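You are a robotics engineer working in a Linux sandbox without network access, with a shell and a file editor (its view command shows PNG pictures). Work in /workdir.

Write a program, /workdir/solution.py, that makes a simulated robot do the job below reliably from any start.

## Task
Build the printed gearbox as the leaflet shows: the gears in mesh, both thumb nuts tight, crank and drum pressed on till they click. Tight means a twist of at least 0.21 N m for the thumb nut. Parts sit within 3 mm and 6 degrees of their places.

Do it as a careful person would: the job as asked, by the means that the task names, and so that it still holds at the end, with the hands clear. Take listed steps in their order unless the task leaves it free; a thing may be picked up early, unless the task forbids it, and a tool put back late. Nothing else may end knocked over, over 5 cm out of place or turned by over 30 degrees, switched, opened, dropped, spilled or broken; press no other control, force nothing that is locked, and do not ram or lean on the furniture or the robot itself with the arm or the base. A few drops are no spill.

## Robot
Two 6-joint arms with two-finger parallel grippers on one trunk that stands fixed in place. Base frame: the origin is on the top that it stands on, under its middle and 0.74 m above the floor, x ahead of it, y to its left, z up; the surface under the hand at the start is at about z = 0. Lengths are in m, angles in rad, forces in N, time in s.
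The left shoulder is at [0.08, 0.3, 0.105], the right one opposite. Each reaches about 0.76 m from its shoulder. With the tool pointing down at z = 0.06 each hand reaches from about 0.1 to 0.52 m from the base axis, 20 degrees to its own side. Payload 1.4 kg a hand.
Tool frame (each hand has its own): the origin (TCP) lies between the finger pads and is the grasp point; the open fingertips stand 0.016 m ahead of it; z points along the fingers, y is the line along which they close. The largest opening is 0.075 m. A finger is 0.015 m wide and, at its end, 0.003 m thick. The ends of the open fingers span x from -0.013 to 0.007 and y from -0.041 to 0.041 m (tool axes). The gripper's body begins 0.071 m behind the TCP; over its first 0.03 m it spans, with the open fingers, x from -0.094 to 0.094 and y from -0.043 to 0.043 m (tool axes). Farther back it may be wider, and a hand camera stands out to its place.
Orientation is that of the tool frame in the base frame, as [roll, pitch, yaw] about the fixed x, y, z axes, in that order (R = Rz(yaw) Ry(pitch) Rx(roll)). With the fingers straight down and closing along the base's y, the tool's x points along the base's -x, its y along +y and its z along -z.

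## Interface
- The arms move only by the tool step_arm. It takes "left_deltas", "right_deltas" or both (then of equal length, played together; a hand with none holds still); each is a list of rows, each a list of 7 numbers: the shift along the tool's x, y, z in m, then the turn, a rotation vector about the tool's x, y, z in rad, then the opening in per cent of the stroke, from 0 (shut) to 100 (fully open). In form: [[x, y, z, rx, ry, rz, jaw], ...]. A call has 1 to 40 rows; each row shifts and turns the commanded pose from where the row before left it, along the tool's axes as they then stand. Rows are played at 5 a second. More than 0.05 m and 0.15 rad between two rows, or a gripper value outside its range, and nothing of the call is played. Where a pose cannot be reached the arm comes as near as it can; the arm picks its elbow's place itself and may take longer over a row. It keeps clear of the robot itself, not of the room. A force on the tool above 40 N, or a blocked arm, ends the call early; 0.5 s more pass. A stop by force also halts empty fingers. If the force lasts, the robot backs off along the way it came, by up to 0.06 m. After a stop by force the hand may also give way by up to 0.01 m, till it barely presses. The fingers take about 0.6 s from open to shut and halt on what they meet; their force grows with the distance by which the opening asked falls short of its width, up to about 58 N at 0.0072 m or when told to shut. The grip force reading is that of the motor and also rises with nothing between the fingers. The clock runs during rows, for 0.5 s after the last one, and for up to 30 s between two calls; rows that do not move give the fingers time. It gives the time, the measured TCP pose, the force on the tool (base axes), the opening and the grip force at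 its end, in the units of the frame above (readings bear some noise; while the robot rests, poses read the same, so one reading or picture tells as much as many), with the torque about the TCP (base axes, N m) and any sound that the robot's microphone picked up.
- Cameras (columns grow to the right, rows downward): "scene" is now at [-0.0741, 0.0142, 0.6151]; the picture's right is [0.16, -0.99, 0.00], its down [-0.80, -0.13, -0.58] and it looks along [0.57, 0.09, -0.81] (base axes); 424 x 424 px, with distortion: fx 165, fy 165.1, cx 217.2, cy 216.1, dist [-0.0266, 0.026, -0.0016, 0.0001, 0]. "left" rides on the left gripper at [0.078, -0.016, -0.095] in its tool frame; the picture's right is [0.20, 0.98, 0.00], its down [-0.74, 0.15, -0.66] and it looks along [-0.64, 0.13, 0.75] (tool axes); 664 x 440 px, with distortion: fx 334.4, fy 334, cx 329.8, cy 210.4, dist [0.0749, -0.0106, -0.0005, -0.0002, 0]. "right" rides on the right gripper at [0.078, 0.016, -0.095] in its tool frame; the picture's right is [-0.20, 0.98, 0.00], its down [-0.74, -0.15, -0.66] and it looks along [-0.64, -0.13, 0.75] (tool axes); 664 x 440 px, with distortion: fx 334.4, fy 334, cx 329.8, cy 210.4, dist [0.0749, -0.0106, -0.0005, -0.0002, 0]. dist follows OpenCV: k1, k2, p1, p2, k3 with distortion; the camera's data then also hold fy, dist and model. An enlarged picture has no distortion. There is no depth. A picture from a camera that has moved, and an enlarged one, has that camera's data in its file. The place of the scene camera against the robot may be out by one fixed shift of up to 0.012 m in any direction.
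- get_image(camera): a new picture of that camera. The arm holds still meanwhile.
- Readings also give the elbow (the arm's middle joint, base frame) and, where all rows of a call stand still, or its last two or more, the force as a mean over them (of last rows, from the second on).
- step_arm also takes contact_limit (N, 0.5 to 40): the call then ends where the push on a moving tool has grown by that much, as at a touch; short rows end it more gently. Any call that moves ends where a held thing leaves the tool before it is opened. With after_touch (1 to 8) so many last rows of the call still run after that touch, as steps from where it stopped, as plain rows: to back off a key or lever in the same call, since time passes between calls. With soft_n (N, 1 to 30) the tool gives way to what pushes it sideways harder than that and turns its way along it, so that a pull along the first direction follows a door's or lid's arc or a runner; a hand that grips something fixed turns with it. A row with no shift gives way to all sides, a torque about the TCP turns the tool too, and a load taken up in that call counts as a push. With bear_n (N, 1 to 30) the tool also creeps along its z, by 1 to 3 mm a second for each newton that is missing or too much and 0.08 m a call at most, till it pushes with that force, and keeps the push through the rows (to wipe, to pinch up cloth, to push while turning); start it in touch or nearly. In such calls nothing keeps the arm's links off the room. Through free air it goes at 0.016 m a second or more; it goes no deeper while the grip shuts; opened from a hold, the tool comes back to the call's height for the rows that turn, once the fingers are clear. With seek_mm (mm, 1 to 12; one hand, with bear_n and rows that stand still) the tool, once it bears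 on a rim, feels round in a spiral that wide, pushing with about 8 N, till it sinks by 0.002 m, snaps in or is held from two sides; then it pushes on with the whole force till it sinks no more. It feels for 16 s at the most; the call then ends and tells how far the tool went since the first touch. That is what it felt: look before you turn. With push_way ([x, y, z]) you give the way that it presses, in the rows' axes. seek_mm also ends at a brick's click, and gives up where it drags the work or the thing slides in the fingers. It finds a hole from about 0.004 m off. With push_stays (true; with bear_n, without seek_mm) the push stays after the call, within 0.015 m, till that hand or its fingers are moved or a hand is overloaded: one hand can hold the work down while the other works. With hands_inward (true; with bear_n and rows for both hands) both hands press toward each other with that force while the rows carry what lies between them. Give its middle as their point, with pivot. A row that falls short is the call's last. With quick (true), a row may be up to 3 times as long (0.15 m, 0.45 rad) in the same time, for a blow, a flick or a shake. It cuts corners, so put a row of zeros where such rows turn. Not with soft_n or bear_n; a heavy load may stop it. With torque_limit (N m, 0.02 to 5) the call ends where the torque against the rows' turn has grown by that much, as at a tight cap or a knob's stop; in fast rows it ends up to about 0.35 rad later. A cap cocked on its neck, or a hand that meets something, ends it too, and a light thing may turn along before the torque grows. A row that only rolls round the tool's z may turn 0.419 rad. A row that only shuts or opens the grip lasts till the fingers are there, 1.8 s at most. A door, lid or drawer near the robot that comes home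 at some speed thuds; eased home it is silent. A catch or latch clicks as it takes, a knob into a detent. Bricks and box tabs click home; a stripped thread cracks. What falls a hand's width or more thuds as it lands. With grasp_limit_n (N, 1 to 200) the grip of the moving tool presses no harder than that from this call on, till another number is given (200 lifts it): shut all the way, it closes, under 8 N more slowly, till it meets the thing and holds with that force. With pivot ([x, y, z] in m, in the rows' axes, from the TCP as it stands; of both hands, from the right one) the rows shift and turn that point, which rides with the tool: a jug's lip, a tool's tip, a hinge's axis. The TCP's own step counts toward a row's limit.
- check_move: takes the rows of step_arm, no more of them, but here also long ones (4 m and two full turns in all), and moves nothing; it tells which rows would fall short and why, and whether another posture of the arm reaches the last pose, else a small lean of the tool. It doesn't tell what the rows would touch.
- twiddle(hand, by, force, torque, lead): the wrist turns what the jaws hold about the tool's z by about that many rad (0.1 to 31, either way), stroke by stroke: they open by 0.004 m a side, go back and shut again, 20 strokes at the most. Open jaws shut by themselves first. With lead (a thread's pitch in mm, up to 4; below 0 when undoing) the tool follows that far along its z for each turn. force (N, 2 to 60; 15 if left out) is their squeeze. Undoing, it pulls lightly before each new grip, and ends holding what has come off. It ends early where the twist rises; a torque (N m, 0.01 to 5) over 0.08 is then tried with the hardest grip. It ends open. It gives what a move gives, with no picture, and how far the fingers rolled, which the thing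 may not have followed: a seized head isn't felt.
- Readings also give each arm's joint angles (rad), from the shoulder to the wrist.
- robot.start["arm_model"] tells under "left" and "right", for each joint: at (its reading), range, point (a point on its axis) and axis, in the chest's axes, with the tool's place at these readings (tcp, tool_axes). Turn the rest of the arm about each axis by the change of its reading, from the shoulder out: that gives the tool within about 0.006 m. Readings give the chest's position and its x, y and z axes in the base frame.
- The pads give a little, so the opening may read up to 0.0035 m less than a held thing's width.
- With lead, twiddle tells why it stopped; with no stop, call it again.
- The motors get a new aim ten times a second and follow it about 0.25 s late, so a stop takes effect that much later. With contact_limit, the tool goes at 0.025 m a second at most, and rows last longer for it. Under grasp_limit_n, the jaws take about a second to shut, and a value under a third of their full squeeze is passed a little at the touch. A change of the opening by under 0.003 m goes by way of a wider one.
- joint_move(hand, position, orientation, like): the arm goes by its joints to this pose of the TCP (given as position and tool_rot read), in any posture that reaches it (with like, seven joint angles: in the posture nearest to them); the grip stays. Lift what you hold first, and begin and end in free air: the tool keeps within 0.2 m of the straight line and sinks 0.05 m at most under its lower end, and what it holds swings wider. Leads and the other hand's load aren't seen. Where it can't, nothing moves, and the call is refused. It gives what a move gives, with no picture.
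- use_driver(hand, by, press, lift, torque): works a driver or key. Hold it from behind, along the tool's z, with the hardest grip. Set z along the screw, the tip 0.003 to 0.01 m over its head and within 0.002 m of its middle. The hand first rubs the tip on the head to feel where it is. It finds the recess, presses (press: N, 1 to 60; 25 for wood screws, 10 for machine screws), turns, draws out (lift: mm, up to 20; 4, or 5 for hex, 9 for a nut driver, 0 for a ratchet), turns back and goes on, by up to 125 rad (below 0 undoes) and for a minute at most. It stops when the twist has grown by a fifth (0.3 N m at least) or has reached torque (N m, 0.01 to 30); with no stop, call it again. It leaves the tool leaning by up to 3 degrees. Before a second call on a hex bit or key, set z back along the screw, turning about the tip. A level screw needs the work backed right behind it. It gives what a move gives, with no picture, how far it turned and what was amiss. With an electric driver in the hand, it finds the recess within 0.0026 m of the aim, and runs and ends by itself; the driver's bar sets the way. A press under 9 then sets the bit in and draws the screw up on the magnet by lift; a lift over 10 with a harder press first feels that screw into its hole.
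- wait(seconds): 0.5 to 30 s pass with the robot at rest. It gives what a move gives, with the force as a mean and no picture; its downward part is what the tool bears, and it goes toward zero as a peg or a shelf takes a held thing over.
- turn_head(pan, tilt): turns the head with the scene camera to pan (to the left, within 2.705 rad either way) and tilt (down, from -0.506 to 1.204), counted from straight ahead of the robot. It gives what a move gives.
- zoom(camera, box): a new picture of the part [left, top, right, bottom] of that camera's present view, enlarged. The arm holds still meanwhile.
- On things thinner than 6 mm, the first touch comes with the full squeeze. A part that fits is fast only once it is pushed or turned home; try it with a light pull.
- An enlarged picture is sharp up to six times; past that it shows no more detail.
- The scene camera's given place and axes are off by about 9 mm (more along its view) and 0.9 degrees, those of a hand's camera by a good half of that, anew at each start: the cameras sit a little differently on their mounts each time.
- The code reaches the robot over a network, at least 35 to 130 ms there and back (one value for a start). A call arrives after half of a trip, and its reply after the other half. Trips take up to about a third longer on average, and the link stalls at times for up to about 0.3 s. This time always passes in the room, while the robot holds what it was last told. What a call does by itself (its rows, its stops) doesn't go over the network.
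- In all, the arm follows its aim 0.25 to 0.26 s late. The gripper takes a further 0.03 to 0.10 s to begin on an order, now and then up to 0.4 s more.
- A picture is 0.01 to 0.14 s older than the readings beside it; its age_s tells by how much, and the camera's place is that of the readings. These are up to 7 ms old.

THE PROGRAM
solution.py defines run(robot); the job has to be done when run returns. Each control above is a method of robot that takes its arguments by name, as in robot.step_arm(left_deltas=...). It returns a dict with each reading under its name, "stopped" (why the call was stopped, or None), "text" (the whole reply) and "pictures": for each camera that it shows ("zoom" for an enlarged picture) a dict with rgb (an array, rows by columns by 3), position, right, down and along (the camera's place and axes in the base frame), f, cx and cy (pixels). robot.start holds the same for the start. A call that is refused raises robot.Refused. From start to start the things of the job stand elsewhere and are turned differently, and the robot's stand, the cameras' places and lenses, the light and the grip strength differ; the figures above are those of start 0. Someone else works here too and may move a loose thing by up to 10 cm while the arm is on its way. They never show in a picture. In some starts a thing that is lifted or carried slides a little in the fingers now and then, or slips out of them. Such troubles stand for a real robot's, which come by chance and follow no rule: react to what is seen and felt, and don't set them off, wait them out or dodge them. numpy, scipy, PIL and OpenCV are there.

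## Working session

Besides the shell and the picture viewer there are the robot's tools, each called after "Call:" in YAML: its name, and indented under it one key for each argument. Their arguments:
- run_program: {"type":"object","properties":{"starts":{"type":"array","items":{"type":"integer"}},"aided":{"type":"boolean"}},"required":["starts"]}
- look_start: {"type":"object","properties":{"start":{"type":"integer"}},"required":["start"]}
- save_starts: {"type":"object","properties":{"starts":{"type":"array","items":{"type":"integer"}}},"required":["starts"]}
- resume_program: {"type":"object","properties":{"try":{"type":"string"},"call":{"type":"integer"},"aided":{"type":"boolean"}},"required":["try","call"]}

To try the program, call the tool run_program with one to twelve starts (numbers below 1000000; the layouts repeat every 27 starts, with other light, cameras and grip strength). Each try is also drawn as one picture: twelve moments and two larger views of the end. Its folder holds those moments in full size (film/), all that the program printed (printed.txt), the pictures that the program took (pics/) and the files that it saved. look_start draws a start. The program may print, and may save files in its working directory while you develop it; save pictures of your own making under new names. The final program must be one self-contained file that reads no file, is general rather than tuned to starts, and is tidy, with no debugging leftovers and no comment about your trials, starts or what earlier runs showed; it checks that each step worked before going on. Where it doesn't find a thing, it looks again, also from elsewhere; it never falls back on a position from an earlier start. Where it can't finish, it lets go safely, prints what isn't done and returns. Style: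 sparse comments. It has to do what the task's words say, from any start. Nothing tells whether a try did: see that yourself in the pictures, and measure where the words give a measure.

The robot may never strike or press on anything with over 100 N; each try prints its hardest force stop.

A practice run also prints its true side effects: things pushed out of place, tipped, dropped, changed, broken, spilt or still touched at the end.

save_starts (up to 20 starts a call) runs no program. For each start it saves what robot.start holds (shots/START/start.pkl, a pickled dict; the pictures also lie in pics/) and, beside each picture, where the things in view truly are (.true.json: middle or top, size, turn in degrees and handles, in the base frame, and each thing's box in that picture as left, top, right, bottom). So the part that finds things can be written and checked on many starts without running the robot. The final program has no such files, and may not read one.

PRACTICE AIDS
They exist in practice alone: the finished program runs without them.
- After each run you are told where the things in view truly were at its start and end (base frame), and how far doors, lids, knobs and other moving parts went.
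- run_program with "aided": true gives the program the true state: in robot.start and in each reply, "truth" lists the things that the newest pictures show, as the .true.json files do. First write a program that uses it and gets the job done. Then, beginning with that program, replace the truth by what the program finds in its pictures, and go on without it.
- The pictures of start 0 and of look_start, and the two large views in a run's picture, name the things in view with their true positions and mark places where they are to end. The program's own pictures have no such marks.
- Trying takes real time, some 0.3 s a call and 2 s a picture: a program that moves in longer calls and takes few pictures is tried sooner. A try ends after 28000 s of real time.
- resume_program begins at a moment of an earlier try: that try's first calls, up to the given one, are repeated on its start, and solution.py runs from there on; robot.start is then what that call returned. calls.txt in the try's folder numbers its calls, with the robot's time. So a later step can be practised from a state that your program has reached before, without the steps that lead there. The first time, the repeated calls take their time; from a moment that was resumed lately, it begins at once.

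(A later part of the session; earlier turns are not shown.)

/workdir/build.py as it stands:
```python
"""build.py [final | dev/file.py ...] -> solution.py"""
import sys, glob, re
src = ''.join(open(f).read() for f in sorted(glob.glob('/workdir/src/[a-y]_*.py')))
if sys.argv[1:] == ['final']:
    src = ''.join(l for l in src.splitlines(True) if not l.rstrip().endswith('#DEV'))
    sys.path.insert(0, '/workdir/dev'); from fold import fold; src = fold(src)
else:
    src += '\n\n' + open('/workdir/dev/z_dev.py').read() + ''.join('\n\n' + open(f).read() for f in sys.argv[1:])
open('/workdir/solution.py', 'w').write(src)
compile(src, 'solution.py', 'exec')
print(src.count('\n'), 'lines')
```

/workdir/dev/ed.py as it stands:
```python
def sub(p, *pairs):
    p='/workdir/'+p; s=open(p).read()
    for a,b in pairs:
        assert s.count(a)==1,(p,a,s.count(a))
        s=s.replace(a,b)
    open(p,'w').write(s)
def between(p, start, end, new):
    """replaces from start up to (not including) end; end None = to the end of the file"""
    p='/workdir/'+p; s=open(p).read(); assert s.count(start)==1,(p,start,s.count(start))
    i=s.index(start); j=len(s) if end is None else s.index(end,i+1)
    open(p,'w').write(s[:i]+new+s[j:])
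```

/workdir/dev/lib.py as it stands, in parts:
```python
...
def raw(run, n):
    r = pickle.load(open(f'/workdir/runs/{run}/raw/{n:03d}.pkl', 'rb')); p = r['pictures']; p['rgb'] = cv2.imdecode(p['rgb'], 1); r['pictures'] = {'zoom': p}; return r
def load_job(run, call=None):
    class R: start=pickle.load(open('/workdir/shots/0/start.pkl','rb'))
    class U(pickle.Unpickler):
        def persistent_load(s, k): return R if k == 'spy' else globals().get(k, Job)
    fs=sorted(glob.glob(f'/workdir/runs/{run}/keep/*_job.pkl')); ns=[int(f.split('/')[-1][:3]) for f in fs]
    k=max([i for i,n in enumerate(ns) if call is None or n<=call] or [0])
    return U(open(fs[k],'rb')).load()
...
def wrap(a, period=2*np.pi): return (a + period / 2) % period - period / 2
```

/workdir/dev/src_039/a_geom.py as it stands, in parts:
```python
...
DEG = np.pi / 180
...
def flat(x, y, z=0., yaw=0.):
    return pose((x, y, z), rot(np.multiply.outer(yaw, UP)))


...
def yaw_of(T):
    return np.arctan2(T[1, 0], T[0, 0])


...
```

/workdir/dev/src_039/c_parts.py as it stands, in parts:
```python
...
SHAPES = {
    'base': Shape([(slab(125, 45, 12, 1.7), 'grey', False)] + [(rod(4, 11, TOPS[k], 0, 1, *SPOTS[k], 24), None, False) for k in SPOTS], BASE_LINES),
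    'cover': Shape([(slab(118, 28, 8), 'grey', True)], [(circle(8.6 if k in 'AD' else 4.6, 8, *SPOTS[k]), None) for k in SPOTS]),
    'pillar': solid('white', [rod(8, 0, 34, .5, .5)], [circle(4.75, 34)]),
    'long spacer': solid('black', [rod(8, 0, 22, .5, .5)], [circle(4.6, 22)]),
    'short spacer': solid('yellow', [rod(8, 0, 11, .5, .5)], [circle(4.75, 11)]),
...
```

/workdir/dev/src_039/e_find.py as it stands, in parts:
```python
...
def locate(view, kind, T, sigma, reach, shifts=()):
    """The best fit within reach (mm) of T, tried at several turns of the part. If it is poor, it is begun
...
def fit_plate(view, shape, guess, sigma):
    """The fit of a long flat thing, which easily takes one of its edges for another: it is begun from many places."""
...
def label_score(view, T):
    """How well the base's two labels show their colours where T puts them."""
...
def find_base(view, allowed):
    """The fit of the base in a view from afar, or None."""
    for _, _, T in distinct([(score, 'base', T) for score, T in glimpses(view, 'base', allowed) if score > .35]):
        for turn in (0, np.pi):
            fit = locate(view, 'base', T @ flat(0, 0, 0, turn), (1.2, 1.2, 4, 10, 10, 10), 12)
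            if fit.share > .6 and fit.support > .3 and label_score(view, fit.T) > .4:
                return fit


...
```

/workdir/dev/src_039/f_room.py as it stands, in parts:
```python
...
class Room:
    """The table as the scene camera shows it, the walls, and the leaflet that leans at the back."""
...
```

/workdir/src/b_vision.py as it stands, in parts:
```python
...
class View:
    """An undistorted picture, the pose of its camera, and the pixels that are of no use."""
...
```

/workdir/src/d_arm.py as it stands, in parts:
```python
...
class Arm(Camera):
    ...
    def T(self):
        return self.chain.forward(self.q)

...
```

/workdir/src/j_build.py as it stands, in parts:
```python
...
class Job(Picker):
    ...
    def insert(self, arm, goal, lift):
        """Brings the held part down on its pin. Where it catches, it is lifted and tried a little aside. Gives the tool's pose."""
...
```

```bash
cd /workdir; sed -n 1,114p src/e_find.py; grep -n "find_base" -B25 -A25 src/h_stock.py
```

```text
COLOUR = {kind: COLOURS[shape.colours[0]] for kind, shape in SHAPES.items()}
SILHOUETTES = {**SHAPES, 'base': solid('grey', [slab(125, 45, 12)])}
# The turns (degrees) at which a part is sought from afar, and those from which its fit is begun again.
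TURNS = {'base': np.arange(0, 180, 6), 'cover': np.arange(0, 180, 5), 'crank': np.arange(0, 360, 20)}
SPINS = {'double gear': (6, 12, -18, -12, -6), 'input pinion': (12, -12), 'output gear': (6, -6), 'thumb nut': (-10,), 'crank': (8, -8)}
# These look the same from either end.
TUBES = ('pillar', 'long spacer', 'short spacer', 'winding drum')
FALLEN_MATCH = {colour: match_edges if colour == 'white' else match for colour in COLOURS}
# These have much the same silhouette when turned over about this height.
DISCS = {'double gear': 5, 'output gear': 5, 'thumb nut': 9.35}


def resting(kind, R):
    """The part turned by R with its lowest point on the table and its middle over the origin."""
    shape = SHAPES[kind]
    return pose(-(R @ shape.middle) * (1, 1, 0) - UP * (shape.vertices @ R[2]).min(), R)


def right_way_up(kind, T, up):
    """The pose, with a tube's top taken to be the end that points along up."""
    return T @ pose(2 * SHAPES[kind].middle, rot((0, np.pi, 0))) if kind in TUBES and T[:3, 2] @ up < 0 else T


def glimpse(view, kind, guesses, radius, matcher=match):
    """The best silhouette within radius mm of any of the guessed poses: its score and its pose."""
    shape, best = SILHOUETTES[kind], (0., guesses[0])
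    for T in guesses:
        middle = apply(T, shape.middle)
        depth = apply(inv(view.camera), middle)[2]
        if depth < shape.radius * .5 + 50:
            continue
        scores, pixels = matcher(view, shape, T, COLOUR[kind], radius * view.f / depth)
        at = np.unravel_index(scores.argmax(), scores.shape)
        if scores[at] > best[0]:
            best = scores[at], shifted(T, view.ground(pixels[at], middle[2]) - middle)
    return best


def glimpses(view, kind, allowed):
    """Scores and poses of all that looks like an upright part of this kind, wherever allowed(points) holds."""
    shape, yaws = SILHOUETTES[kind], np.array(TURNS.get(kind, [0])) * DEG
    rows, columns = np.nonzero(((view.colour(COLOUR[kind]) > .6) & (view.blind == 0))[::2, ::2])
    points = view.ground(2. * np.c_[columns, rows], shape.middle[2])
    points = points[allowed(points)]
    step = max(26, shape.radius * (1.2 if shape.radius < 60 else .7))
    cells, counts = np.unique(np.round(points[:, :2] / step), axis=0, return_counts=True)
    found = []
    for (x, y), count in zip(cells * step, counts):
        if count * 4 < .18 * (min(shape.radius, 70) * view.scale((x, y, 0))) ** 2:
            continue
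        score, T = glimpse(view, kind, flat(x, y, 0, yaws) @ resting(kind, np.eye(3)), step * .7)
        if score > .2:
            score, T = glimpse(view, kind, [T], 6)
        if score > .3 and allowed(apply(T, shape.middle)[None])[0]:
            found.append((score, T))
    return found


def middle_of(kind, T):
    return apply(T, SHAPES[kind].middle)


def underside(kind, T):
    return apply(T, SHAPES[kind].vertices)[:, 2].min()


def distinct(sights):
    """Of sights (score, kind, pose, ...) at one place, the best."""
    kept = []
    for sight in sorted(sights, key=lambda s: -s[0]):
        room = lambda s: min(np.ptp(SHAPES[s[1]].vertices[:, 1]) / 2, 28)
        if all(np.hypot(*(middle_of(*sight[1:3]) - middle_of(*s[1:3]))[:2]) > room(sight) + room(s) for s in kept):
            kept.append(sight)
    return kept


def locate(view, kind, T, sigma, reach, shifts=()):
    """The best fit within reach (mm) of T, tried at several turns of the part. If it is poor, it is begun
    again with each of the shifts, also without regard to colour."""
    reach = max(6., reach * view.scale(middle_of(kind, T)))
    guesses = [T] + [T @ flat(0, 0, 0, spin * DEG) for spin in SPINS.get(kind, ()) if sigma[2] > 5]
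    fit, T = max(((Fit(view, SHAPES[kind], guess, sigma, reach), guess) for guess in guesses),
                 key=lambda pair: pair[0].count * (1.05 if pair[1] is T else 1))
    rivals = [Fit(view, shapes[kind], shifted(T, d), sigma, reach) for shapes in (SHAPES, PLAIN) * int(fit.share < .7) for d in shifts]
    return max([fit, *rivals], key=lambda fit: fit.count)


def fit_plate(view, shape, guess, sigma):
    """The fit of a long flat thing, which easily takes one of its edges for another: it is begun from many places."""
    scale = min(view.scale(guess[:3, 3]), view.f / 170)
    reach = float(np.clip(2 * max(sigma[3:]) * scale, 7, 70))
    starts = [guess @ flat(u, 0) for u in ((0, 14, -14, 28, -28) if reach > 20 else (0,))]
    fit = max((Fit(view, shape, guess, sigma, reach, start) for start in starts), key=lambda fit: fit.count)
    for step in (3.5, 7, 3.5)[:3 if reach > 20 else 1]:
        rivals = [Fit(view, shape, guess, sigma, 1.4 * step, fit.T @ pose(shift)) for shift in np.vstack([np.eye(3), -np.eye(3)]) * step]
        fit = max([fit, *rivals], key=lambda fit: fit.count)
    return fit


def upright(T, z=None):
    return flat(*T[:2, 3], T[2, 3] if z is None else z, yaw_of(T))


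def label_score(view, T):
    """How well the base's two labels show their colours where T puts them."""
    seen = []
    for corners, colour in LABELS:
        P = view.pixel(apply(T, np.linspace(corners[[0, 3]].mean(0), corners[1:3].mean(0), 12)[1:-1]))
        seen += list(sample(view.colour(colour), P[None])[0][view.usable(P)])
    return np.mean(seen) if len(seen) > 4 else np.nan


11-
12-def shade(kind):
13-    """A rough solid of a part that only hides what lies behind it."""
14-    if kind == 'cover':
15-        return SHAPES[kind].solids
16-    return [(rod(r + .7, 0, top + .5, x=x, n=14), COLOUR[kind], None) for x, r, top in COLUMNS[kind]]
17-
18-
19-class Surveyor(Mover):
20-    """Finds the base and the loose parts."""
21-
22-    def __init__(self, robot):
23-        super().__init__(robot)
24-        self.stale, self.accident, self.barren = False, None, []
25-
26-    def scan(self):
27-        views = [self.head.look()] + [self.head.look((*tile, 0), 215) for tile in TILES]
28-        for arm in self.arms:
29-            centres, radii = arm.balls(arm.q, 75)
30-            for view in views:
31-                view.hide_balls(centres, radii * .9 + 3)
32-        return views
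33-
34-    def spot_base(self, views):
35-        for view in views[1:]:
36:            fit = find_base(view, self.room.allowed)
37-            if fit:
38-                self.calibration.set_base(fit.T)
39-                self.head.learn(view, fit)
40-                log('base from afar', pz(self.base), truth('base'))  #DEV
41-                return
42-        raise Trouble('the base is not to be seen')
43-
44-    def begin(self):
45-        for arm in self.arms:
46-            if self.room:
47-                self.travel(arm, SALUTE)
48-            else:
49-                arm.follow([TUCK, SALUTE])
50-        views = self.scan()
51-        self.room = Room(views)
52-        self.spot_base(views)
53-        sights = 0
54-        for arm, outlook in product(self.arms[::-1], ((175, 0, 0), (125, -50, .9), (115, 50, -.9))):
55-            with suppress(Trouble):
56-                self.persist(self.overlook, arm, *outlook, patience=18)
57-                sights += 1
58-        if sights < 2:
59-            raise Trouble('the base is not to be seen from near by')
60-        for view in views:
61-            view.camera = self.head.camera
```

```bash
cd /workdir; cat src/j_build.py
```

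```text
# Where a hole may lie from where it was seen.
MISSES = box(np.arange(-4, 4.1, .5), np.arange(-4, 4.1, .5), [0])


def within_play(offsets):
    return np.exp(-(np.linalg.norm(offsets[..., :2], axis=-1) / 1.25) ** 4)


class Job(Picker):
    """Puts the parts on the base."""

    def place(self, arm, step):
        kind, lift = step.kind, lift_of(step)
        seats, ways, costs = self.place_costs(arm, inv(arm.held.T), step)
        if costs.min() > RELAY + 1 or arm.held.needs_rescue or arm.held.kind != kind:
            return self.set_down(arm)
        seat, way = inv(self.base) @ seats[costs.argmin()], ways[costs.argmin()]
        lookout, planned = way[2], arm.held.T
        if kind == 'cover':
            sides = np.array([[shifted(way[2], self.base[:3, 1] * side)] for side in (-60, 60)])
            lookout = sides[self.costs(arm, sides, self.obstacles(arm), None).argmin(), 0]
        with self.trying(arm, way[0]):
            self.travel(arm, lookout, way[:1])
            if not self.sight_held(arm):
                self.set_down(arm)
                raise Trouble(f'the {kind} was not well held')
            if np.abs(twist(inv(planned) @ arm.held.T) / (.1, .1, 1, 4, 4, 4)).max() > 1:
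                return
            base = self.sight_base(arm, arm.look())
            if kind in WHEELS:
                self.sight_seated(arm, self.driver(), base, [0])
                seat = inv(self.base) @ min(self.seat_poses(step), key=lambda T: abs(yaw_of(inv(self.base @ seat) @ T)))
            DEV['seat'] = seat  #DEV
            held, part, goal = arm.held, Part(kind, seat, step.spot), base @ seat @ inv(arm.held.T)
            with suppress(Dropped):
                goal = self.insert(arm, goal, lift)
            arm.grip(HOLDS[kind].width + 8)
            self.built.append(part)
            arm.line(shifted(goal, UP * (lift + 10)), speed=15, free=False)
            arm.regain()
            height = self.check(arm, part, [0, 7, lift])
            if height > 3.8:
                arm.line(shifted(goal, UP * height), speed=10)
                arm.grip(0)
                if abs(arm.gap - HOLDS[kind].width + 1) < 4:
                    arm.held = held
                    self.built.pop()
                else:
                    arm.grip(HOLDS[kind].width + 8)
                    self.mislay(part, self.built)
                arm.line(shifted(goal, UP * (lift + 10)), speed=10, free=False)
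                raise Trouble(f'the {kind} does not sit right')

    def insert(self, arm, goal, lift):
        """Brings the held part down on its pin. Where it catches, it is lifted and tried a little aside. Gives the tool's pose."""
        kind, tip = arm.held.kind, arm.held.T[:3, 3]
        if kind == 'thumb nut':
            # It sinks too little to go by sight, so the top of the post is felt first.
            aside = shifted(goal, 4.5 * unit(goal[:3, 1] * (1, 1, 0)))
            arm.line(shifted(aside, UP * (lift + 4)), speed=10)
            goal = shifted(goal, UP * np.clip(self.press(arm, aside, -2) - lift, -3, 3))
            arm.line(shifted(aside, UP * (lift + 6)), speed=10, free=False)
        odds = (1 + (MISSES ** 2).sum(1) / 3) ** -2.5
        turns = {'cover': .5, **dict.fromkeys(WHEELS, 4.5)}.get(kind, 0) * DEG * np.array([0, 0, 0, 1, -1, 2, 0, -2, 0])
        for turn in turns:
            aim = shifted(spun(goal, apply(goal, tip), turn), MISSES[(within_play(MISSES[:, None] - MISSES) @ odds).argmax()])
            arm.line(shifted(aim, UP * (lift + 6)), speed=10)
            arm.line(shifted(aim, UP * (lift + 2.5)), speed=10)
            arm.settle(shifted(aim, UP * (lift + 2.5)), tip, .7, 3)
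            tried = apply(arm.T, tip) - apply(goal, tip)
            log('  over', tried, 'aim', apply(aim, tip) - apply(goal, tip), float(turn / DEG))  #DEV
            if DEV.get('aided') and odds.max() == 1: arm.look(); log('  true', truth(kind, middle_of(kind, arm.T @ arm.held.T)), truth('base', middle_of('base', goal @ arm.held.T @ inv(DEV['seat']))))  #DEV
            height = self.lower(arm, aim, lift)
            if height is None:
                return aim
            odds *= 1 - .9 * within_play(MISSES - tried) * (height > lift - 5)
            arm.line(shifted(aim, UP * (lift + 8)), speed=10, free=False)
        raise Trouble(f'the {kind} does not go on')

    @staticmethod
    def press(arm, goal, level, by=()):
        """Sends the tool down to a level above goal; tells at which height it stands, allowing for the arm's flex."""
        arm.line(*by, shifted(goal, UP * level), speed=6, free=False)
        lag = (apply(arm.T, PAD) - apply(goal, PAD))[2] - level
        log('  lower' if not len(by) else '  twisted', float(level), 'height', float(level + lag + .35 * max(lag, 0)), apply(arm.T, PAD) - apply(goal, PAD), 'F', arm.force)  #DEV
        return level + lag + .35 * max(lag, 0)

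    def lower(self, arm, goal, lift):
        """Lets the held part down from just over its pin; gives the height at which it stuck, if it did."""
        kind, seat = arm.held.kind, apply(goal, arm.held.T[:3, 3])
        arm.clicked = False
        for k, level in enumerate([*np.arange(lift - 6.5, 3, -12), -2.5]):
            limit = max(level + 3.2, 2.5 if kind == 'thumb nut' else 3.3)
            height = self.press(arm, goal, level)
            if height > limit and k and kind not in ('cover', *SNAPPING):
                swings = spun(shifted(goal, UP * level), seat, np.array([-8, 8] if kind in WHEELS else [-15, 15]) * DEG)
                height = self.press(arm, goal, level, swings[arm.margin(arm.chain.solve(swings)) > .02])
            if height > limit and not (k and kind in SNAPPING):
                return height
        if kind in SNAPPING:
            for depth in (5, 8):
                if not arm.clicked:
                    height = self.press(arm, goal, -depth)
            print(f'The {kind} has clicked.' if arm.clicked else f'No click was heard from the {kind}.')
        return None if height <= limit or kind in SNAPPING and arm.clicked else height

    def sight_seated(self, arm, part, base, heights):
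        """How far above its seat a part on the base is seen, if at all. Its turn is noted."""
        T = base @ part.T
        view = arm.look(middle_of(part.kind, T), SHAPES[part.kind].radius + 22)
        if arm.held:
            view.hide(SHAPES[arm.held.kind].hulls, arm.T @ arm.held.T, 6)
        for other in self.built[self.built.index(part) + 1:]:
            view.hide([v for v, *_ in shade(other.kind)], base @ other.T, 3)
        fit = locate(view, part.kind, T, (.6, .6, 10, 1, 1, 3), 3, np.outer(heights, UP))
        snap('seated', view, fit)  #DEV
        log('  seated', part.kind, 'share', fit.share, 'n', int(fit.count), 'off', twist(inv(T) @ fit.T) / np.repeat([DEG, 1], 3), 'yawsd', float(fit.cover[2, 2] ** .5 / DEG), truth(part.kind, middle_of(part.kind, T)))  #DEV
        if fit.share > .5 and fit.cover[2, 2] < DEG ** 2:
            part.T = part.T @ flat(0, 0, 0, yaw_of(inv(T) @ fit.T))
        if fit.share > .35:
            return (inv(T) @ fit.T)[2, 3]

    def check(self, arm, part, heights):
        """How far above its seat the newest part is. If it is not to be seen, also from elsewhere, it counts as fallen."""
        for roll in (None, .9, -.9):
            with suppress(Trouble):
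                base = self.sight_base(arm, arm.look()) if roll is None else self.overlook(arm, 115, part.T[0, 3], roll)
                height = self.sight_seated(arm, part, base, heights)
                if height is not None and (roll is None or height < 3.8):
                    return height
        self.mislay(part, self.built)
        raise Trouble(f'the {part.kind} is not on its seat')

    def strokes(self, arm, nut, tilt):
        """The longest run of grasps, clockwise round a nut, that this arm can pass through, and its cost."""
        seat = self.base @ flat(*SPOTS[nut.spot], 53.5)
        G = spun(seat @ grasps(nut.kind, tilt)[0], seat[:3, 3], np.arange(120) * 6 * DEG)
        costs = np.tile(self.costs(arm, np.stack([G[:60], shifted(G[:60], UP * 28)], 1), self.obstacles(arm, nut), 38), 2)
        run = max(np.split(np.arange(120), np.nonzero(costs > costs.min() + 2)[0]), key=len)[1:41]
        return (costs[run].mean() + 5 * tilt ** 2 + (12 / len(run)) ** 2 if len(run) > 8 else np.inf), arm, G[run]

    def tighten(self, nut):
        """Screws a nut down stroke by stroke till it is tight."""
        cost, arm, arc = min((self.strokes(arm, nut, tilt) for tilt in TILTS[:8] for arm in self.arms), key=lambda plan: plan[0])
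        if cost == np.inf:
            raise Trouble('the thumb nut is out of reach')
        log('TIGHTEN', nut.spot, arm.name, 'cost', float(cost), 'arc', 6 * len(arc), 'tilt', lean_of(-arc[0]) / DEG)  #DEV
        middle = len(arc) // 2
        with self.trying(arm, arc[middle]):
            arm.opening = 40
            self.travel(arm, shifted(arc[middle], UP * 28), arc[middle:middle + 1])
            arc = self.sight_base(arm, arm.look()) @ inv(self.base) @ arc
            arm.line(shifted(arc[middle], UP * 2.5), speed=10)
            first, last = (self.barred(arm, arm.chain.solve(half)) for half in (arc[middle::-1], arc[middle:]))
            if len(arc) - first - last < 9:
                raise NoWay('the thumb nut cannot be turned from here')
            try:
                tight = self.screw(arm, arc[first:len(arc) - last], middle - first)
            finally:
                arm.grip(38)
                arm.line(shifted(arm.T, UP * 28), speed=15, free=False)
                arm.regain()
            nut.T = flat(*SPOTS[nut.spot], 54)
            if self.check(arm, nut, [0, 3.5, 7]) > 3.3 or not tight:
                raise Trouble('the thumb nut does not screw down')

    def screw(self, arm, arc, at):
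        """Makes strokes along the arc; tells whether the nut got tight."""
        idle, turned, limit = [], 0, .24
        while turned < 9 * 360:
            arm.grip(38)
            arm.line(*shifted(arc[at::-1], UP * 2.5), spin=.145)
            arm.grip(0)
            if not 23 < arm.gap < 31:
                log('  nut missed', float(arm.gap), apply(arm.T, PAD) - apply(arc[0], PAD))  #DEV
                break
            try:
                arm.line(*shifted(arc[1:-3], UP * np.linspace(2, 0, len(arc) - 4)[:, None]), spin=.13, free=False, torque_limit=limit)
                idle.append(arm.torque[2])
                at = len(arc) - 4
            except Stopped as stop:
                at = np.linalg.norm((arc - arm.T)[:, :3, :3], axis=(1, 2)).argmin()
                if 'torque' not in str(stop):
                    raise
                at, tight = self.snug(arm, arc, at, max(.45, np.median(idle or 0) + .35))
                log('  snug', int(turned + 6 * at), DEV.pop('snug', ''))  #DEV
                if tight:
                    print(f'The thumb nut is tight at {arm.torque[2]:.2f} N m.')
                    return True
                limit = min(limit + .05, .4)
            turned += 6 * at
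            log('  stroke', int(turned), 'Tz %.2f' % arm.torque[2], 'F', arm.force, 'miss', apply(arm.T, PAD) - apply(arc[at], PAD), 'gap', float(arm.gap))  #DEV
        return False

    @staticmethod
    def snug(arm, arc, at, torque):
        """Turns on by small steps till the twist is there; tells where it ended and whether it is."""
        for at in range(at + 1, min(at + 5, len(arc))):
            for T in between(arc[at - 1], arc[at], 3)[1:]:
                arm.line(T, speed=6, free=False)
                DEV.setdefault('snug', []).append(float(arm.torque[2]))  #DEV
                if arm.torque[2] > torque:
                    return at, True
        return at, False

    def mount(self, step):
        """Brings a step as far as it goes in one try; tells whether it is done."""
        index = STEPS.index(step)
        if self.stale:
            self.survey()
        for part in [part for part in self.loose if part.kind == step.kind and part.astray]:
            seat = min(self.seat_poses(step), key=lambda T: np.linalg.norm(T - part.T))
            if len(self.built) == index and np.abs((seat - part.T)[:3, 2:] / (.1, 3.5)).max() < 1:
                self.loose.remove(part)
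                self.built.append(Part(step.kind, inv(self.base) @ seat, step.spot))
        if len(self.built) == index:
            try:
                self.place(self.holder() or self.fetch(step), step)
            except Dropped as drop:
                self.stale, self.accident = True, drop.place
                raise
        if len(self.built) > index and step.kind == 'thumb nut':
            self.tighten(self.built[-1])
        return len(self.built) > index

    def retire(self):
        """Puts down what is still held and takes the hands clear."""
        arm = self.holder()
        if arm:
            self.set_down(arm)
        for arm in self.arms * bool(self.room):
            self.travel(arm, SALUTE)


def run(robot):
    robot = Spy(robot)  #DEV
    job, to_do = Job(robot), list(STEPS)
    DEV['job'], DEV['aided'] = job, bool(DEV['truth'])  #DEV
    try:
        job.persist(job.begin)
        while to_do:
            keep_job(job)  #DEV
            job.persist(job.mount, to_do[0])
            del to_do[0]
        print('The gearbox is built.')
    except Trouble as trouble:
        print(f'Given up: {trouble}. Not done:', ', '.join(f'{step.kind} on {step.spot}' for step in to_do))
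    try:
        job.persist(job.retire)
    except Trouble as trouble:
        print(f'The hands are not clear: {trouble}.')
    log('DONE' if not to_do else 'FAILED', 'real', time.time() - DEV['start'])  #DEV
    DEV['truth'] = []; job.head.look(apply(job.base, (0, 0, 40)), 170); log('truth', DEV['truth'])  #DEV
```

```bash
cd /workdir/dev; cat > e6.py <<'E'
from ed import *
sub('src/e_find.py',("""        for turn in (0, np.pi):
            fit = locate(view, 'base', T @ flat(0, 0, 0, turn), (1.2, 1.2, 4, 10, 10, 10), 12)
            if fit.share > .6 and fit.support > .3 and label_score(view, fit.T) > .4:
                return fit
""","""        for guess in (T, T @ flat(0, 0, 0, np.pi)):
            fit = locate(view, 'base', guess, (1.2, 1.2, 4, 10, 10, 10), 12)
            if fit.share > .45 and label_score(view, fit.T) > .5:
                return max(fit, fit_plate(view, SHAPES['base'], guess, (1.2, 1.2, 4, 12, 12, 12)), key=lambda fit: fit.share * fit.support)
"""))
E
PYTHONPATH=. python3 e6.py
cat > t44.py <<'E'
import sys; sys.path.insert(0,'/workdir/dev')
from lib import *
from multiprocessing import Pool
def one(run):
    job=load_job(run); tr=[t for t in raw(run,3)['truth'] if t['name']=='gearbox base'][0]; c=np.array(tr['centre'])*1e3
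    views=[View(raw(run,n)['pictures']['zoom'],np.float32(job.head.table)) for n in range(3,13)]
    room=Room(views)
    for k,view in enumerate(views[1:]):
        fit=find_base(view,room.allowed)
        if fit: return run,k,'%.2f %.2f'%(fit.share,fit.support),(fit.T[:3,3]-c*(1,1,0)).round(),round(float(wrap(yaw_of(fit.T)/DEG-tr['yaw'],360)),1)
    return run,None
runs=[r.split('/')[-1] for r in sorted(glob.glob('/workdir/runs/03[478]_*')+glob.glob('/workdir/runs/040_*')) if glob.glob(r+'/keep/*_job.pkl')]
for r in Pool(2).imap(one,runs): print(*r,flush=True)
E
time python3 t44.py
```

```text
034_start29 0 0.96 0.57 [  5. -10.  15.] -1.1
034_start30 0 0.97 0.60 [-15.   1.  -1.] 0.4
034_start32 0 0.99 0.62 [-3. 14.  1.] 0.9
034_start34 0 0.97 0.63 [10. 11. -2.] 0.3
034_start36 0 0.97 0.61 [9. 0. 7.] 1.4
034_start38 0 0.98 0.62 [-9. -4.  4.] -0.4
034_start39 0 0.90 0.45 [12.  1.  8.] -0.2
034_start41 0 0.87 0.30 [ 31.   2. -10.] 1.0
034_start42 0 0.90 0.68 [ 7. 11.  4.] 0.3
037_start54 0 0.97 0.67 [-10.  -0.   8.] -0.5
037_start57 0 0.99 0.62 [-6.  4. 15.] 0.5
037_start59 0 0.98 0.65 [-4. 13. 20.] 1.0
037_start61 0 0.99 0.68 [-3. 13. -6.] 0.7
037_start63 0 0.99 0.62 [ 5. -2.  1.] 0.5
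037_start66 0 0.62 0.53 [-1.  0.  3.] 0.3
037_start68 0 0.62 0.55 [-2. -2.  8.] 0.4
037_start70 0 0.96 0.63 [ 7.  9. 12.] 0.4
038_start81 0 0.99 0.70 [ 4. 13. 15.] 0.5
038_start82 0 0.99 0.59 [-1. 11. 15.] -0.4
038_start83 0 0.98 0.66 [23. -1. -3.] -0.4
038_start84 0 0.99 0.62 [-1. -2. -6.] -0.2
038_start86 0 0.99 0.62 [19. -7.  4.] 0.0
038_start90 0 0.96 0.62 [-9.  5. 12.] 0.4
038_start93 0 0.93 0.45 [13.  4.  3.] -1.6
038_start94 0 0.99 0.64 [16. 11.  7.] 0.2
038_start95 0 0.90 0.42 [ 26.  -7. -16.] -0.8
038_start97 0 0.96 0.59 [ -3. -10.  -7.] -0.4
040_start44 0 0.94 0.60 [-4.  3. -5.] 0.5
040_start45 0 0.68 0.59 [-9. -3.  6.] -0.8
040_start46 0 0.94 0.58 [ -9. -10.   4.] 0.7
040_start47 0 0.98 0.61 [  5.  10. -10.] 0.6
040_start48 0 0.99 0.66 [-5.  9. -7.] 0.5
040_start49 0 0.99 0.57 [  8.  -3. -12.] -0.5
040_start50 0 0.98 0.62 [-18.   4.  24.] 0.7
040_start51 0 0.98 0.57 [-0. -7. 13.] -0.2
040_start52 0 0.98 0.68 [10.  8. 24.] 0.9
040_start53 0 0.95 0.64 [ 22.   0. -11.] -0.3
real	1m21.182s
user	2m33.654s
sys	0m1.902s
```

```bash
cd /workdir; cat dev/lg.sh; grep -n "does not go on" runs/040_start51/log.txt runs/040_start52/log.txt runs/038_start97/log.txt | cut -c1-200; grep -n "not where it was" runs/040_start50/log.txt | cut -c1-200
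```

```text
#!/bin/bash
# lg.sh run_start from to [width]
awk -F'[][ ]' "\$2>=$2 && \$2<=$3" /workdir/runs/$1/log.txt | grep -v -e ' travel' -e '  base' -e 'grasp miss' -e joint_move -e '  stock' ${X:+-e "$X"} | sed 's/; the commanded pose is now the measured one//; s/array//g' | awk '{k=$0; sub(/^\[[^]]*\]/,"",k); if (k!=p) print; p=k}' | cut -c1-${4:-170}
runs/040_start51/log.txt:314:[520 877s] TROUBLE Trouble('the thumb nut does not go on') 
runs/040_start52/log.txt:204:[460 600s] TROUBLE Trouble('the short spacer does not go on') 
runs/038_start97/log.txt:302:[492 631s] TROUBLE Trouble('the thumb nut does not go on') 
138:[188 265s] TROUBLE Trouble('the base is not where it was') 
```

```bash
cd /workdir; sed -n 272,335p runs/040_start51/log.txt | sed 's/array//g' | cut -c1-190
```

```text
[410 633s]   stroke 648 Tz 0.05 F [ 0.9 -0.2  4.5] miss [ 0.2 -1.2  1.5] gap 26.70
[414 649s]   stroke 864 Tz 0.07 F [ 0.5 -1.6  6.7] miss [ 0.1 -0.9  2. ] gap 26.60
[418 670s]   stroke 1080 Tz 0.08 F [ 1.8 -1.7  5.3] miss [ 0.7 -0.6  1.9] gap 26.90
[422 689s]   stroke 1296 Tz 0.03 F [ 0.8 -1.4  7.6] miss [ 0.4 -0.3  2.3] gap 26.70
[426 708s]   stroke 1512 Tz 0.09 F [ 1.7 -1.2  2.2] miss [ 0.1 -0.5  1.4] gap 26.20
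[430 726s]   stroke 1728 Tz 0.06 F [ 1.  -1.1  3.2] miss [ 0.5 -0.3  1.9] gap 26.10
[434 745s]   stroke 1944 Tz 0.06 F [-0.4 -0.9  1.6] miss [ 0.1 -0.9  1.9] gap 26.30
[438 764s]   stroke 2160 Tz 0.05 F [ 1.9 -3.1  6.1] miss [ 0.6 -0.   2. ] gap 26.50
[442 775s]    < step_arm {'torque_limit': 0.24} stopped in row 4 (left hand): the torque grew by the amount asked; the commanded pose is now the measured one 
[450 786s]   snug 2196 [-0.07, 0.18, 0.2, 0.2, 0.26, 0.31, 0.4, 0.46]
[454 790s]   base left sigma [0.6 0.6 0.5 2.3 2.3 1.8] share 0.76 support 0.49 n 81 miss [ 0.7 -0.3  0.   1.6  0.3  0.1]
[455 790s]   seated thumb nut share 0.77 n 173 off [-0.2  0.2 -1.5 -0.1  0.5  0.6] yawsd 0.27 truth [307.  86.  61.] err [-7.1 -3.7 -0.6] yaw 170.0 tilt 0
[455 790s] STEP thumb nut threaded 2 right cost 0.57 tilt 0.00 (28, 4.5, 0.0) (379.7 -277.1 0.0 yaw -18.0 lean 0.0)  
[456 790s]   travel left stops 2 lack 0.00
[458 796s]   travel right stops 2 lack 0.00
[460 800s]   sight thumb nut score 0.92 share 0.85 moved [ 0.2  2.8 -2.7] (379.9 -274.3 -2.7 yaw -17.4 lean 0.2) truth [ 391. -271.    7.] err [-11.1  -3.3  -2.7] yaw 60.0 tilt 0
[462 801s]   sight thumb nut score 0.93 share 0.87 moved [-0.2 -0.2  0.1] (379.6 -274.6 -2.5 yaw -17.5 lean 0.2) truth [ 391. -271.    7.] err [-11.3  -3.6  -2.5] yaw 60.0 tilt 0
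[466 807s]   grasp miss [0.  0.6 0.5]
[467 808s]   gap 26.40 of 28
[469 810s]   travel right stops 2 lack 0.00
[471 814s]   held thumb nut share 0.79 n 178 support 0.30 moved [-0.  -0.1 -0.   0.7  0.   0.6] lean 0.25 truth [ 355. -121.   86.] err [-8.1 -2.8 -1.5] yaw 111.0 tilt 0
[472 814s]   base right sigma [0.4 0.4 0.5 1.8 1.9 1.4] share 0.71 support 0.44 n 205 miss [ 0.  -0.   0.4  0.6 -1.6 -0.8]
[474 817s]   lower -2.00 height 5.07 [-1.3 -1.1  3.2] F [ 1.7  2.4 17.4]
[480 825s]   over [0.7 0.1 7.1] aim [0. 0. 0.] 0.00
[481 825s]   true truth [ 355. -123.   76.] err [-8.4 -2.6 -1.2] yaw 111.0 tilt 1 truth [331. -18.  33.] err [-8.7 -3.6 -0.7] yaw -86.0 tilt 0
[482 827s]   lower -2.50 height 4.90 [-0.4 -0.6  3. ] F [-1.6 -0.1 14.5]
[485 830s]   over [-0.3  0.3  8.4] aim [-0.5  0.   0. ] 0.00
[486 832s]   lower -2.50 height 5.40 [-1.6 -0.5  3.4] F [ 2.3  2.2 16.5]
[492 840s]   over [ 1.  -0.1  9. ] aim [-0.5 -1.   0. ] 0.00
[493 841s]   lower -2.50 height 5.12 [-0.8 -0.2  3.1] F [ 2.3  1.6 16.6]
[496 845s]   over [-0.9 -1.   7.1] aim [-1. -1.  0.] 0.00
[497 846s]   lower -2.50 height 5.14 [-0.6 -0.3  3.2] F [ 2.5  1.6 15.1]
[501 851s]   over [-1.1  1.8  9.1] aim [-0.5  1.5  0. ] -0.00
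[502 853s]   lower -2.50 height 5.14 [-1.4 -0.4  3.2] F [ 1.1  2.8 17.4]
[505 857s]   over [ 0.8 -2.5  7.6] aim [ 0.5 -2.   0. ] 0.00
[506 858s]   lower -2.50 height 4.78 [-0.6 -0.8  2.9] F [ 2.5  1.5 17.9]
[509 862s]   over [0.5 1.4 7.2] aim [1.  1.5 0. ] 0.00
[510 864s]   lower -2.50 height 4.87 [-1.3 -0.8  3. ] F [ 2.   2.1 18.4]
[513 868s]   over [-2.2  0.   7.4] aim [-2.  0.  0.] -0.00
[514 869s]   lower -2.50 height 4.99 [-0.4 -0.8  3. ] F [ 0.9  2.9 17.7]
[518 874s]   over [ 2.3 -1.4  7.5] aim [ 2. -1.  0.] 0.00
[519 876s]   lower -2.50 height 4.89 [-1.1 -1.3  3. ] F [ 1.1  2.6 16.7]
[520 877s] TROUBLE Trouble('the thumb nut does not go on') 
[521 877s]   travel right stops 2 lack 0.00
[523 880s]   held thumb nut share 0.79 n 179 support 0.34 moved [ 0.2 -0.4 -0.4  0.1  0.   0.1] lean 0.66 truth [ 354. -123.   84.] err [-8.1 -2.1 -0. ] yaw 147.0 tilt 0
[524 880s]   base right sigma [0.4 0.4 0.5 1.8 1.8 1.4] share 0.63 support 0.44 n 180 miss [ 0.1  0.3  0.6 -1.1 -0.6 -0.5]
[526 884s]   lower -2.00 height 5.57 [-0.9 -2.2  3.6] F [-2.8  1.9 15.5]
[529 887s]   over [0.2 0.6 7.8] aim [0. 0. 0.] 0.00
[530 887s]   true truth [ 355. -121.   76.] err [-7.8 -3.3 -0.5] yaw 148.0 tilt 0 truth [331. -18.  33.] err [-8.1 -2.2  0.1] yaw -86.0 tilt 0
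[531 889s]   lower -2.50 height 4.87 [-0.9 -1.2  3. ] F [ 0.4  2.5 18.3]
[534 893s]   over [-0.1 -0.4  8.8] aim [-0.5 -0.5  0. ] 0.00
[535 894s]   lower -2.50 height 4.85 [-0.8 -1.9  2.9] F [-0.6  2.9 17.8]
[538 898s]   over [-1.9 -0.2  6.4] aim [-1.5  0.   0. ] 0.00
[539 900s]   lower -2.50 height 4.87 [-0.2 -1.8  3. ] F [-0.5  1.7 17.8]
[542 904s]   over [ 1.4 -1.1  5.3] aim [ 1.5 -0.5  0. ] 0.00
[543 905s]   lower -2.50 height 4.73 [-0.7 -0.2  2.9] F [ 0.4  2.1 16. ]
[548 912s]   over [-0.1  1.4  7.4] aim [-0.5  1.5  0. ] -0.00
[549 913s]   lower -2.50 height -0.21 [ 0.4 -0.2 -0.8] F [-0.9 -2.4  5.5]
[552 916s]   base right sigma [0.4 0.4 0.5 1.7 1.8 1.4] share 0.62 support 0.46 n 190 miss [ 0.1  0.2  0.4 -0.8 -1.2 -0.5]
[553 916s]   seated thumb nut share 0.82 n 189 off [ 0.   0.1 -0.2  0.4  0.2  1.5] yawsd 0.25 truth [ 356. -121.   68.] err [-9.1 -3.4 -0.9] yaw 148.0 tilt 0
[553 916s] TIGHTEN threaded 2 right cost 3.40 arc 138 tilt 0.00
[554 916s]   travel right stops 2 lack 0.00
[556 922s]   base right sigma [0.4 0.4 0.5 1.9 2.  1.4] share 0.84 support 0.43 n 64 miss [-0.   0.2  0.1  1.2 -0.5 -2.4]
[563 934s]   stroke 114 Tz 0.06 F [1.8 3.4 1.1] miss [-0.4  1.6  0.9] gap 26.40
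```

```bash
cd /workdir; sed -n 170,235p runs/040_start52/log.txt | sed 's/array//g' | cut -c1-190
```

```text
[387 507s]   lower -2.50 height 0.82 [ 0.2  0.7 -0. ] F [-1.2  0.   9.5]
[390 510s]   base left sigma [0.5 0.5 0.5 1.9 1.9 1.8] share 1.00 support 0.54 n 232 miss [ 0.1 -0.4 -0.1  0.6 -0.2  1.2]
[391 510s]   seated double gear share 0.83 n 376 off [-0.1  0.1 -0.2 -0.4  0.1  0.4] yawsd 0.11 truth [321.  61.  34.] err [ 7.1 -4.6  1. ] yaw 94.0 tilt 0
[391 510s] STEP short spacer B right cost 3.13 tilt -10.00 (16, 2, 0.0) (112.8 -196.3 0.0 yaw 0.7 lean 0.0)  
[392 510s]   travel left stops 2 lack 0.00
[394 518s]   travel right stops 2 lack 0.00
[396 522s]   sight short spacer score 0.93 share 1.00 moved [-2.8  5.   1.8] (110.0 -191.3 1.8 yaw -0.8 lean 2.2) truth [ 107. -187.    6.] err [ 3.2 -4.3  1.3] yaw 102.0 tilt 0
[397 522s]   travel right stops 2 lack 0.00
[399 523s]   sight short spacer score 0.92 share 1.00 moved [-0.3  1.1  0.3] (109.5 -190.9 0.8 yaw 1.1 lean 1.5) truth [ 107. -187.    6.] err [ 2.6 -3.8  0.3] yaw 102.0 tilt 0
[401 524s]   sight short spacer score 0.94 share 0.97 moved [-0.3 -0.6  0.5] (109.0 -191.7 0.9 yaw 0.7 lean 1.3) truth [ 107. -187.    6.] err [ 2.2 -4.7  0.4] yaw 102.0 tilt 0
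[403 528s]   grasp miss [-0.2  0.  -0.7]
[404 529s]   gap 14.40 of 16
[406 530s]   travel right stops 2 lack 0.00
[408 537s]   held short spacer share 0.96 n 95 support 0.56 moved [ 1.4  1.1  1.2 -1.5 -0.1  1.2] lean 2.07 truth [320.  97.  70.] err [ 6.  -4.4  0.5] yaw -107.0 tilt 1
[409 537s]   base right sigma [0.5 0.5 0.5 2.1 2.1 1.7] share 0.95 support 0.55 n 351 miss [ 0.1  0.1  0.4 -1.8 -0.5  0.2]
[411 540s]   over [ 0.6 -0.4 22. ] aim [0. 0. 0.] 0.00
[412 540s]   true truth [318. 101.  60.] err [ 6.5 -5.   1.7] yaw -107.0 tilt 1 truth [320.  80.  33.] err [ 5.8 -4.3  0.2] yaw -87.0 tilt 0
[413 542s]   lower 13.50 height 22.33 [ 1.  -0.9 20. ] F [-1.8  2.7  9.8]
[419 549s]   over [-0.3 -0.8 22. ] aim [-0.5  0.5  0. ] 0.00
[420 550s]   lower 13.50 height 20.63 [ 0.8 -2.3 18.8] F [-2.3 -0.4 12.9]
[424 555s]   over [-0.8  1.1 24. ] aim [-0.5  1.   0. ] 0.00
[425 557s]   lower 13.50 height 20.91 [ 0.1 -1.6 19. ] F [-4.2  2.1 15. ]
[428 560s]   over [ 1.4  0.8 22.6] aim [1. 1. 0.] 0.00
[429 562s]   lower 13.50 height 20.73 [ 0.4 -0.7 18.9] F [-3.2  1.6 14.4]
[434 568s]   over [-1.9 -0.7 22.1] aim [-1.5 -0.5  0. ] -0.00
[435 569s]   lower 13.50 height 21.36 [ 0.9 -1.1 19.3] F [-2.9  2.4 13.5]
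[441 576s]   over [-0.8  0.3 22. ] aim [0. 1. 0.] 0.00
[442 578s]   lower 13.50 height 21.81 [ 1.  -1.2 19.7] F [-2.   0.5  8.6]
[446 583s]   over [ 1.5 -0.9 22.4] aim [ 1.5 -1.5  0. ] 0.00
[447 584s]   lower 13.50 height 21.21 [ 0.3 -0.2 19.2] F [-2.4  2.  13.4]
[451 589s]   over [ 1.   2.1 22.3] aim [0.5 2.  0. ] -0.00
[452 590s]   lower 13.50 height 22.57 [ 0.4 -0.4 20.2] F [-1.6  0.2  6.6]
[458 598s]   over [ 1.   1.2 24.1] aim [ 0. -2.  0.] 0.00
[459 599s]   lower 13.50 height 22.54 [ 1.5 -0.4 20.2] F [-2.3  2.1  9.8]
[460 600s] TROUBLE Trouble('the short spacer does not go on') 
[461 600s]   travel right stops 3 lack 0.00
[463 609s]   held short spacer share 0.89 n 78 support 0.46 moved [-0.1  0.4  0.2  0.5  0.1 -1.2] lean 0.44 truth [317.  96.  69.] err [ 7.4 -5.9 -1.7] yaw 20.0 tilt 2
[464 609s]   base right sigma [0.5 0.5 0.5 2.1 2.2 1.7] share 0.97 support 0.51 n 220 miss [ 0.  -0.1 -0.   0.9  0.8 -1.1]
[469 616s]   over [-1.7  0.1 21.5] aim [0. 0. 0.] 0.00
[470 616s]   true truth [317.  99.  61.] err [ 6.4 -6.2 -1.2] yaw 20.0 tilt 2 truth [320.  80.  33.] err [ 7.  -6.4 -0.9] yaw -87.0 tilt 0
[471 618s]   lower 13.50 height 20.23 [ 0.9  1.2 18.5] F [-0.9  0.5  1.1]
[477 625s]   over [ 2.9  0.9 25.3] aim [0. 0. 0.] 0.00
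[478 627s]   lower 13.50 height 14.71 [-0.3  0.4 14.4] F [2.7 1.9 1.2]
[479 629s]   lower -2.50 height -0.96 [-0.5  0.2 -1.4] F [ 0.6 -0.2  4.1]
[482 632s]   base right sigma [0.5 0.5 0.5 1.9 2.  1.7] share 0.96 support 0.53 n 227 miss [-0.1 -0.3  0.1  0.4 -0.5 -1.5]
[483 632s]   seated short spacer share 0.95 n 105 off [ 0.1 -0.5  0.7 -0.6 -0.4  1.8] yawsd 2.34 truth [319.  99.  40.] err [ 6.1 -6.  -1.9] yaw 19.0 tilt 0
[483 632s] STEP output gear D right cost 0.83 tilt 8.00 (16, 12.5, 0.0) (203.7 -51.3 0.0 yaw -0.9 lean 0.0)  
[484 632s]   travel right stops 2 lack 0.00
[486 638s]   sight output gear score 0.91 share 0.93 moved [-2.3  0.9  0.8] (201.4 -50.4 0.8 yaw -1.6 lean 0.3) truth [196. -46.  17.] err [ 5.4 -4.5  0.8] yaw -172.0 tilt 0
[488 640s]   sight output gear score 0.91 share 0.94 moved [-1.  -0.4  0.6] (200.5 -50.8 1.4 yaw -1.7 lean 0.2) truth [196. -46.  17.] err [ 4.5 -4.9  1.4] yaw -172.0 tilt 0
[493 647s]   grasp miss [ 1.4 -0.3 -0.1]
[494 648s]   gap 14.30 of 16
[496 650s]   travel right stops 2 lack 0.00
[498 653s]   held output gear share 0.88 n 244 support 0.57 moved [ 0.4 -0.   0.1 -1.1 -0.9  0.3] lean 0.60 truth [322.  21.  72.] err [ 5.5 -5.4 -0.1] yaw -177.0 tilt 1
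[499 653s]   base right sigma [0.4 0.4 0.5 1.8 1.9 1.5] share 0.82 support 0.56 n 280 miss [-0.1 -0.  -0.   0.3 -0.4 -0.4]
[500 653s]   seated double gear share 0.73 n 145 off [ 0.1 -0.1 -0.1 -0.3  0.3  0.2] yawsd 0.14 truth [321.  61.  34.] err [ 6.3 -6.1 -0.3] yaw 94.0 tilt 0
[502 657s]   over [-0.2  0.4 10.1] aim [0. 0. 0.] 0.00
[503 657s]   true truth [324.  24.  61.] err [ 5.4 -6.  -0.4] yaw -177.0 tilt 0 truth [320.  80.  33.] err [ 6.4 -6.  -0.4] yaw -87.0 tilt 0
[504 659s]   lower -2.50 height 9.47 [0.2 0.7 6.4] F [ 0.7  1.9 14.1]
[508 664s]   over [-0.  -0.1 10.4] aim [ 0.5 -0.5  0. ] 0.00
[509 666s]   lower -2.50 height -0.17 [-0.6 -0.6 -0.8] F [1.8 3.7 8.5]
[512 669s]   base right sigma [0.4 0.4 0.5 1.8 1.8 1.5] share 0.77 support 0.56 n 265 miss [ 0.  -0.  -0.1  0.6 -0.3  0.1]
[513 669s]   seated output gear share 0.96 n 258 off [-0.  -0.  -0.1  0.6  0.2 -0.4] yawsd 0.11 truth [324.  22.  51.] err [ 5.1 -5.4  0.2] yaw -177.0 tilt 0
[513 669s] STEP pillar threaded 1 left cost 1.55 tilt 8.00 (16, 17, 0.0) (89.8 -126.8 0.0 yaw -0.9 lean 0.0)  
[514 669s]   travel right stops 2 lack 0.00
[516 675s]   travel left stops 2 lack 0.00
```

```bash
cd /workdir; python3 build.py
```

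```text
2247 lines
```

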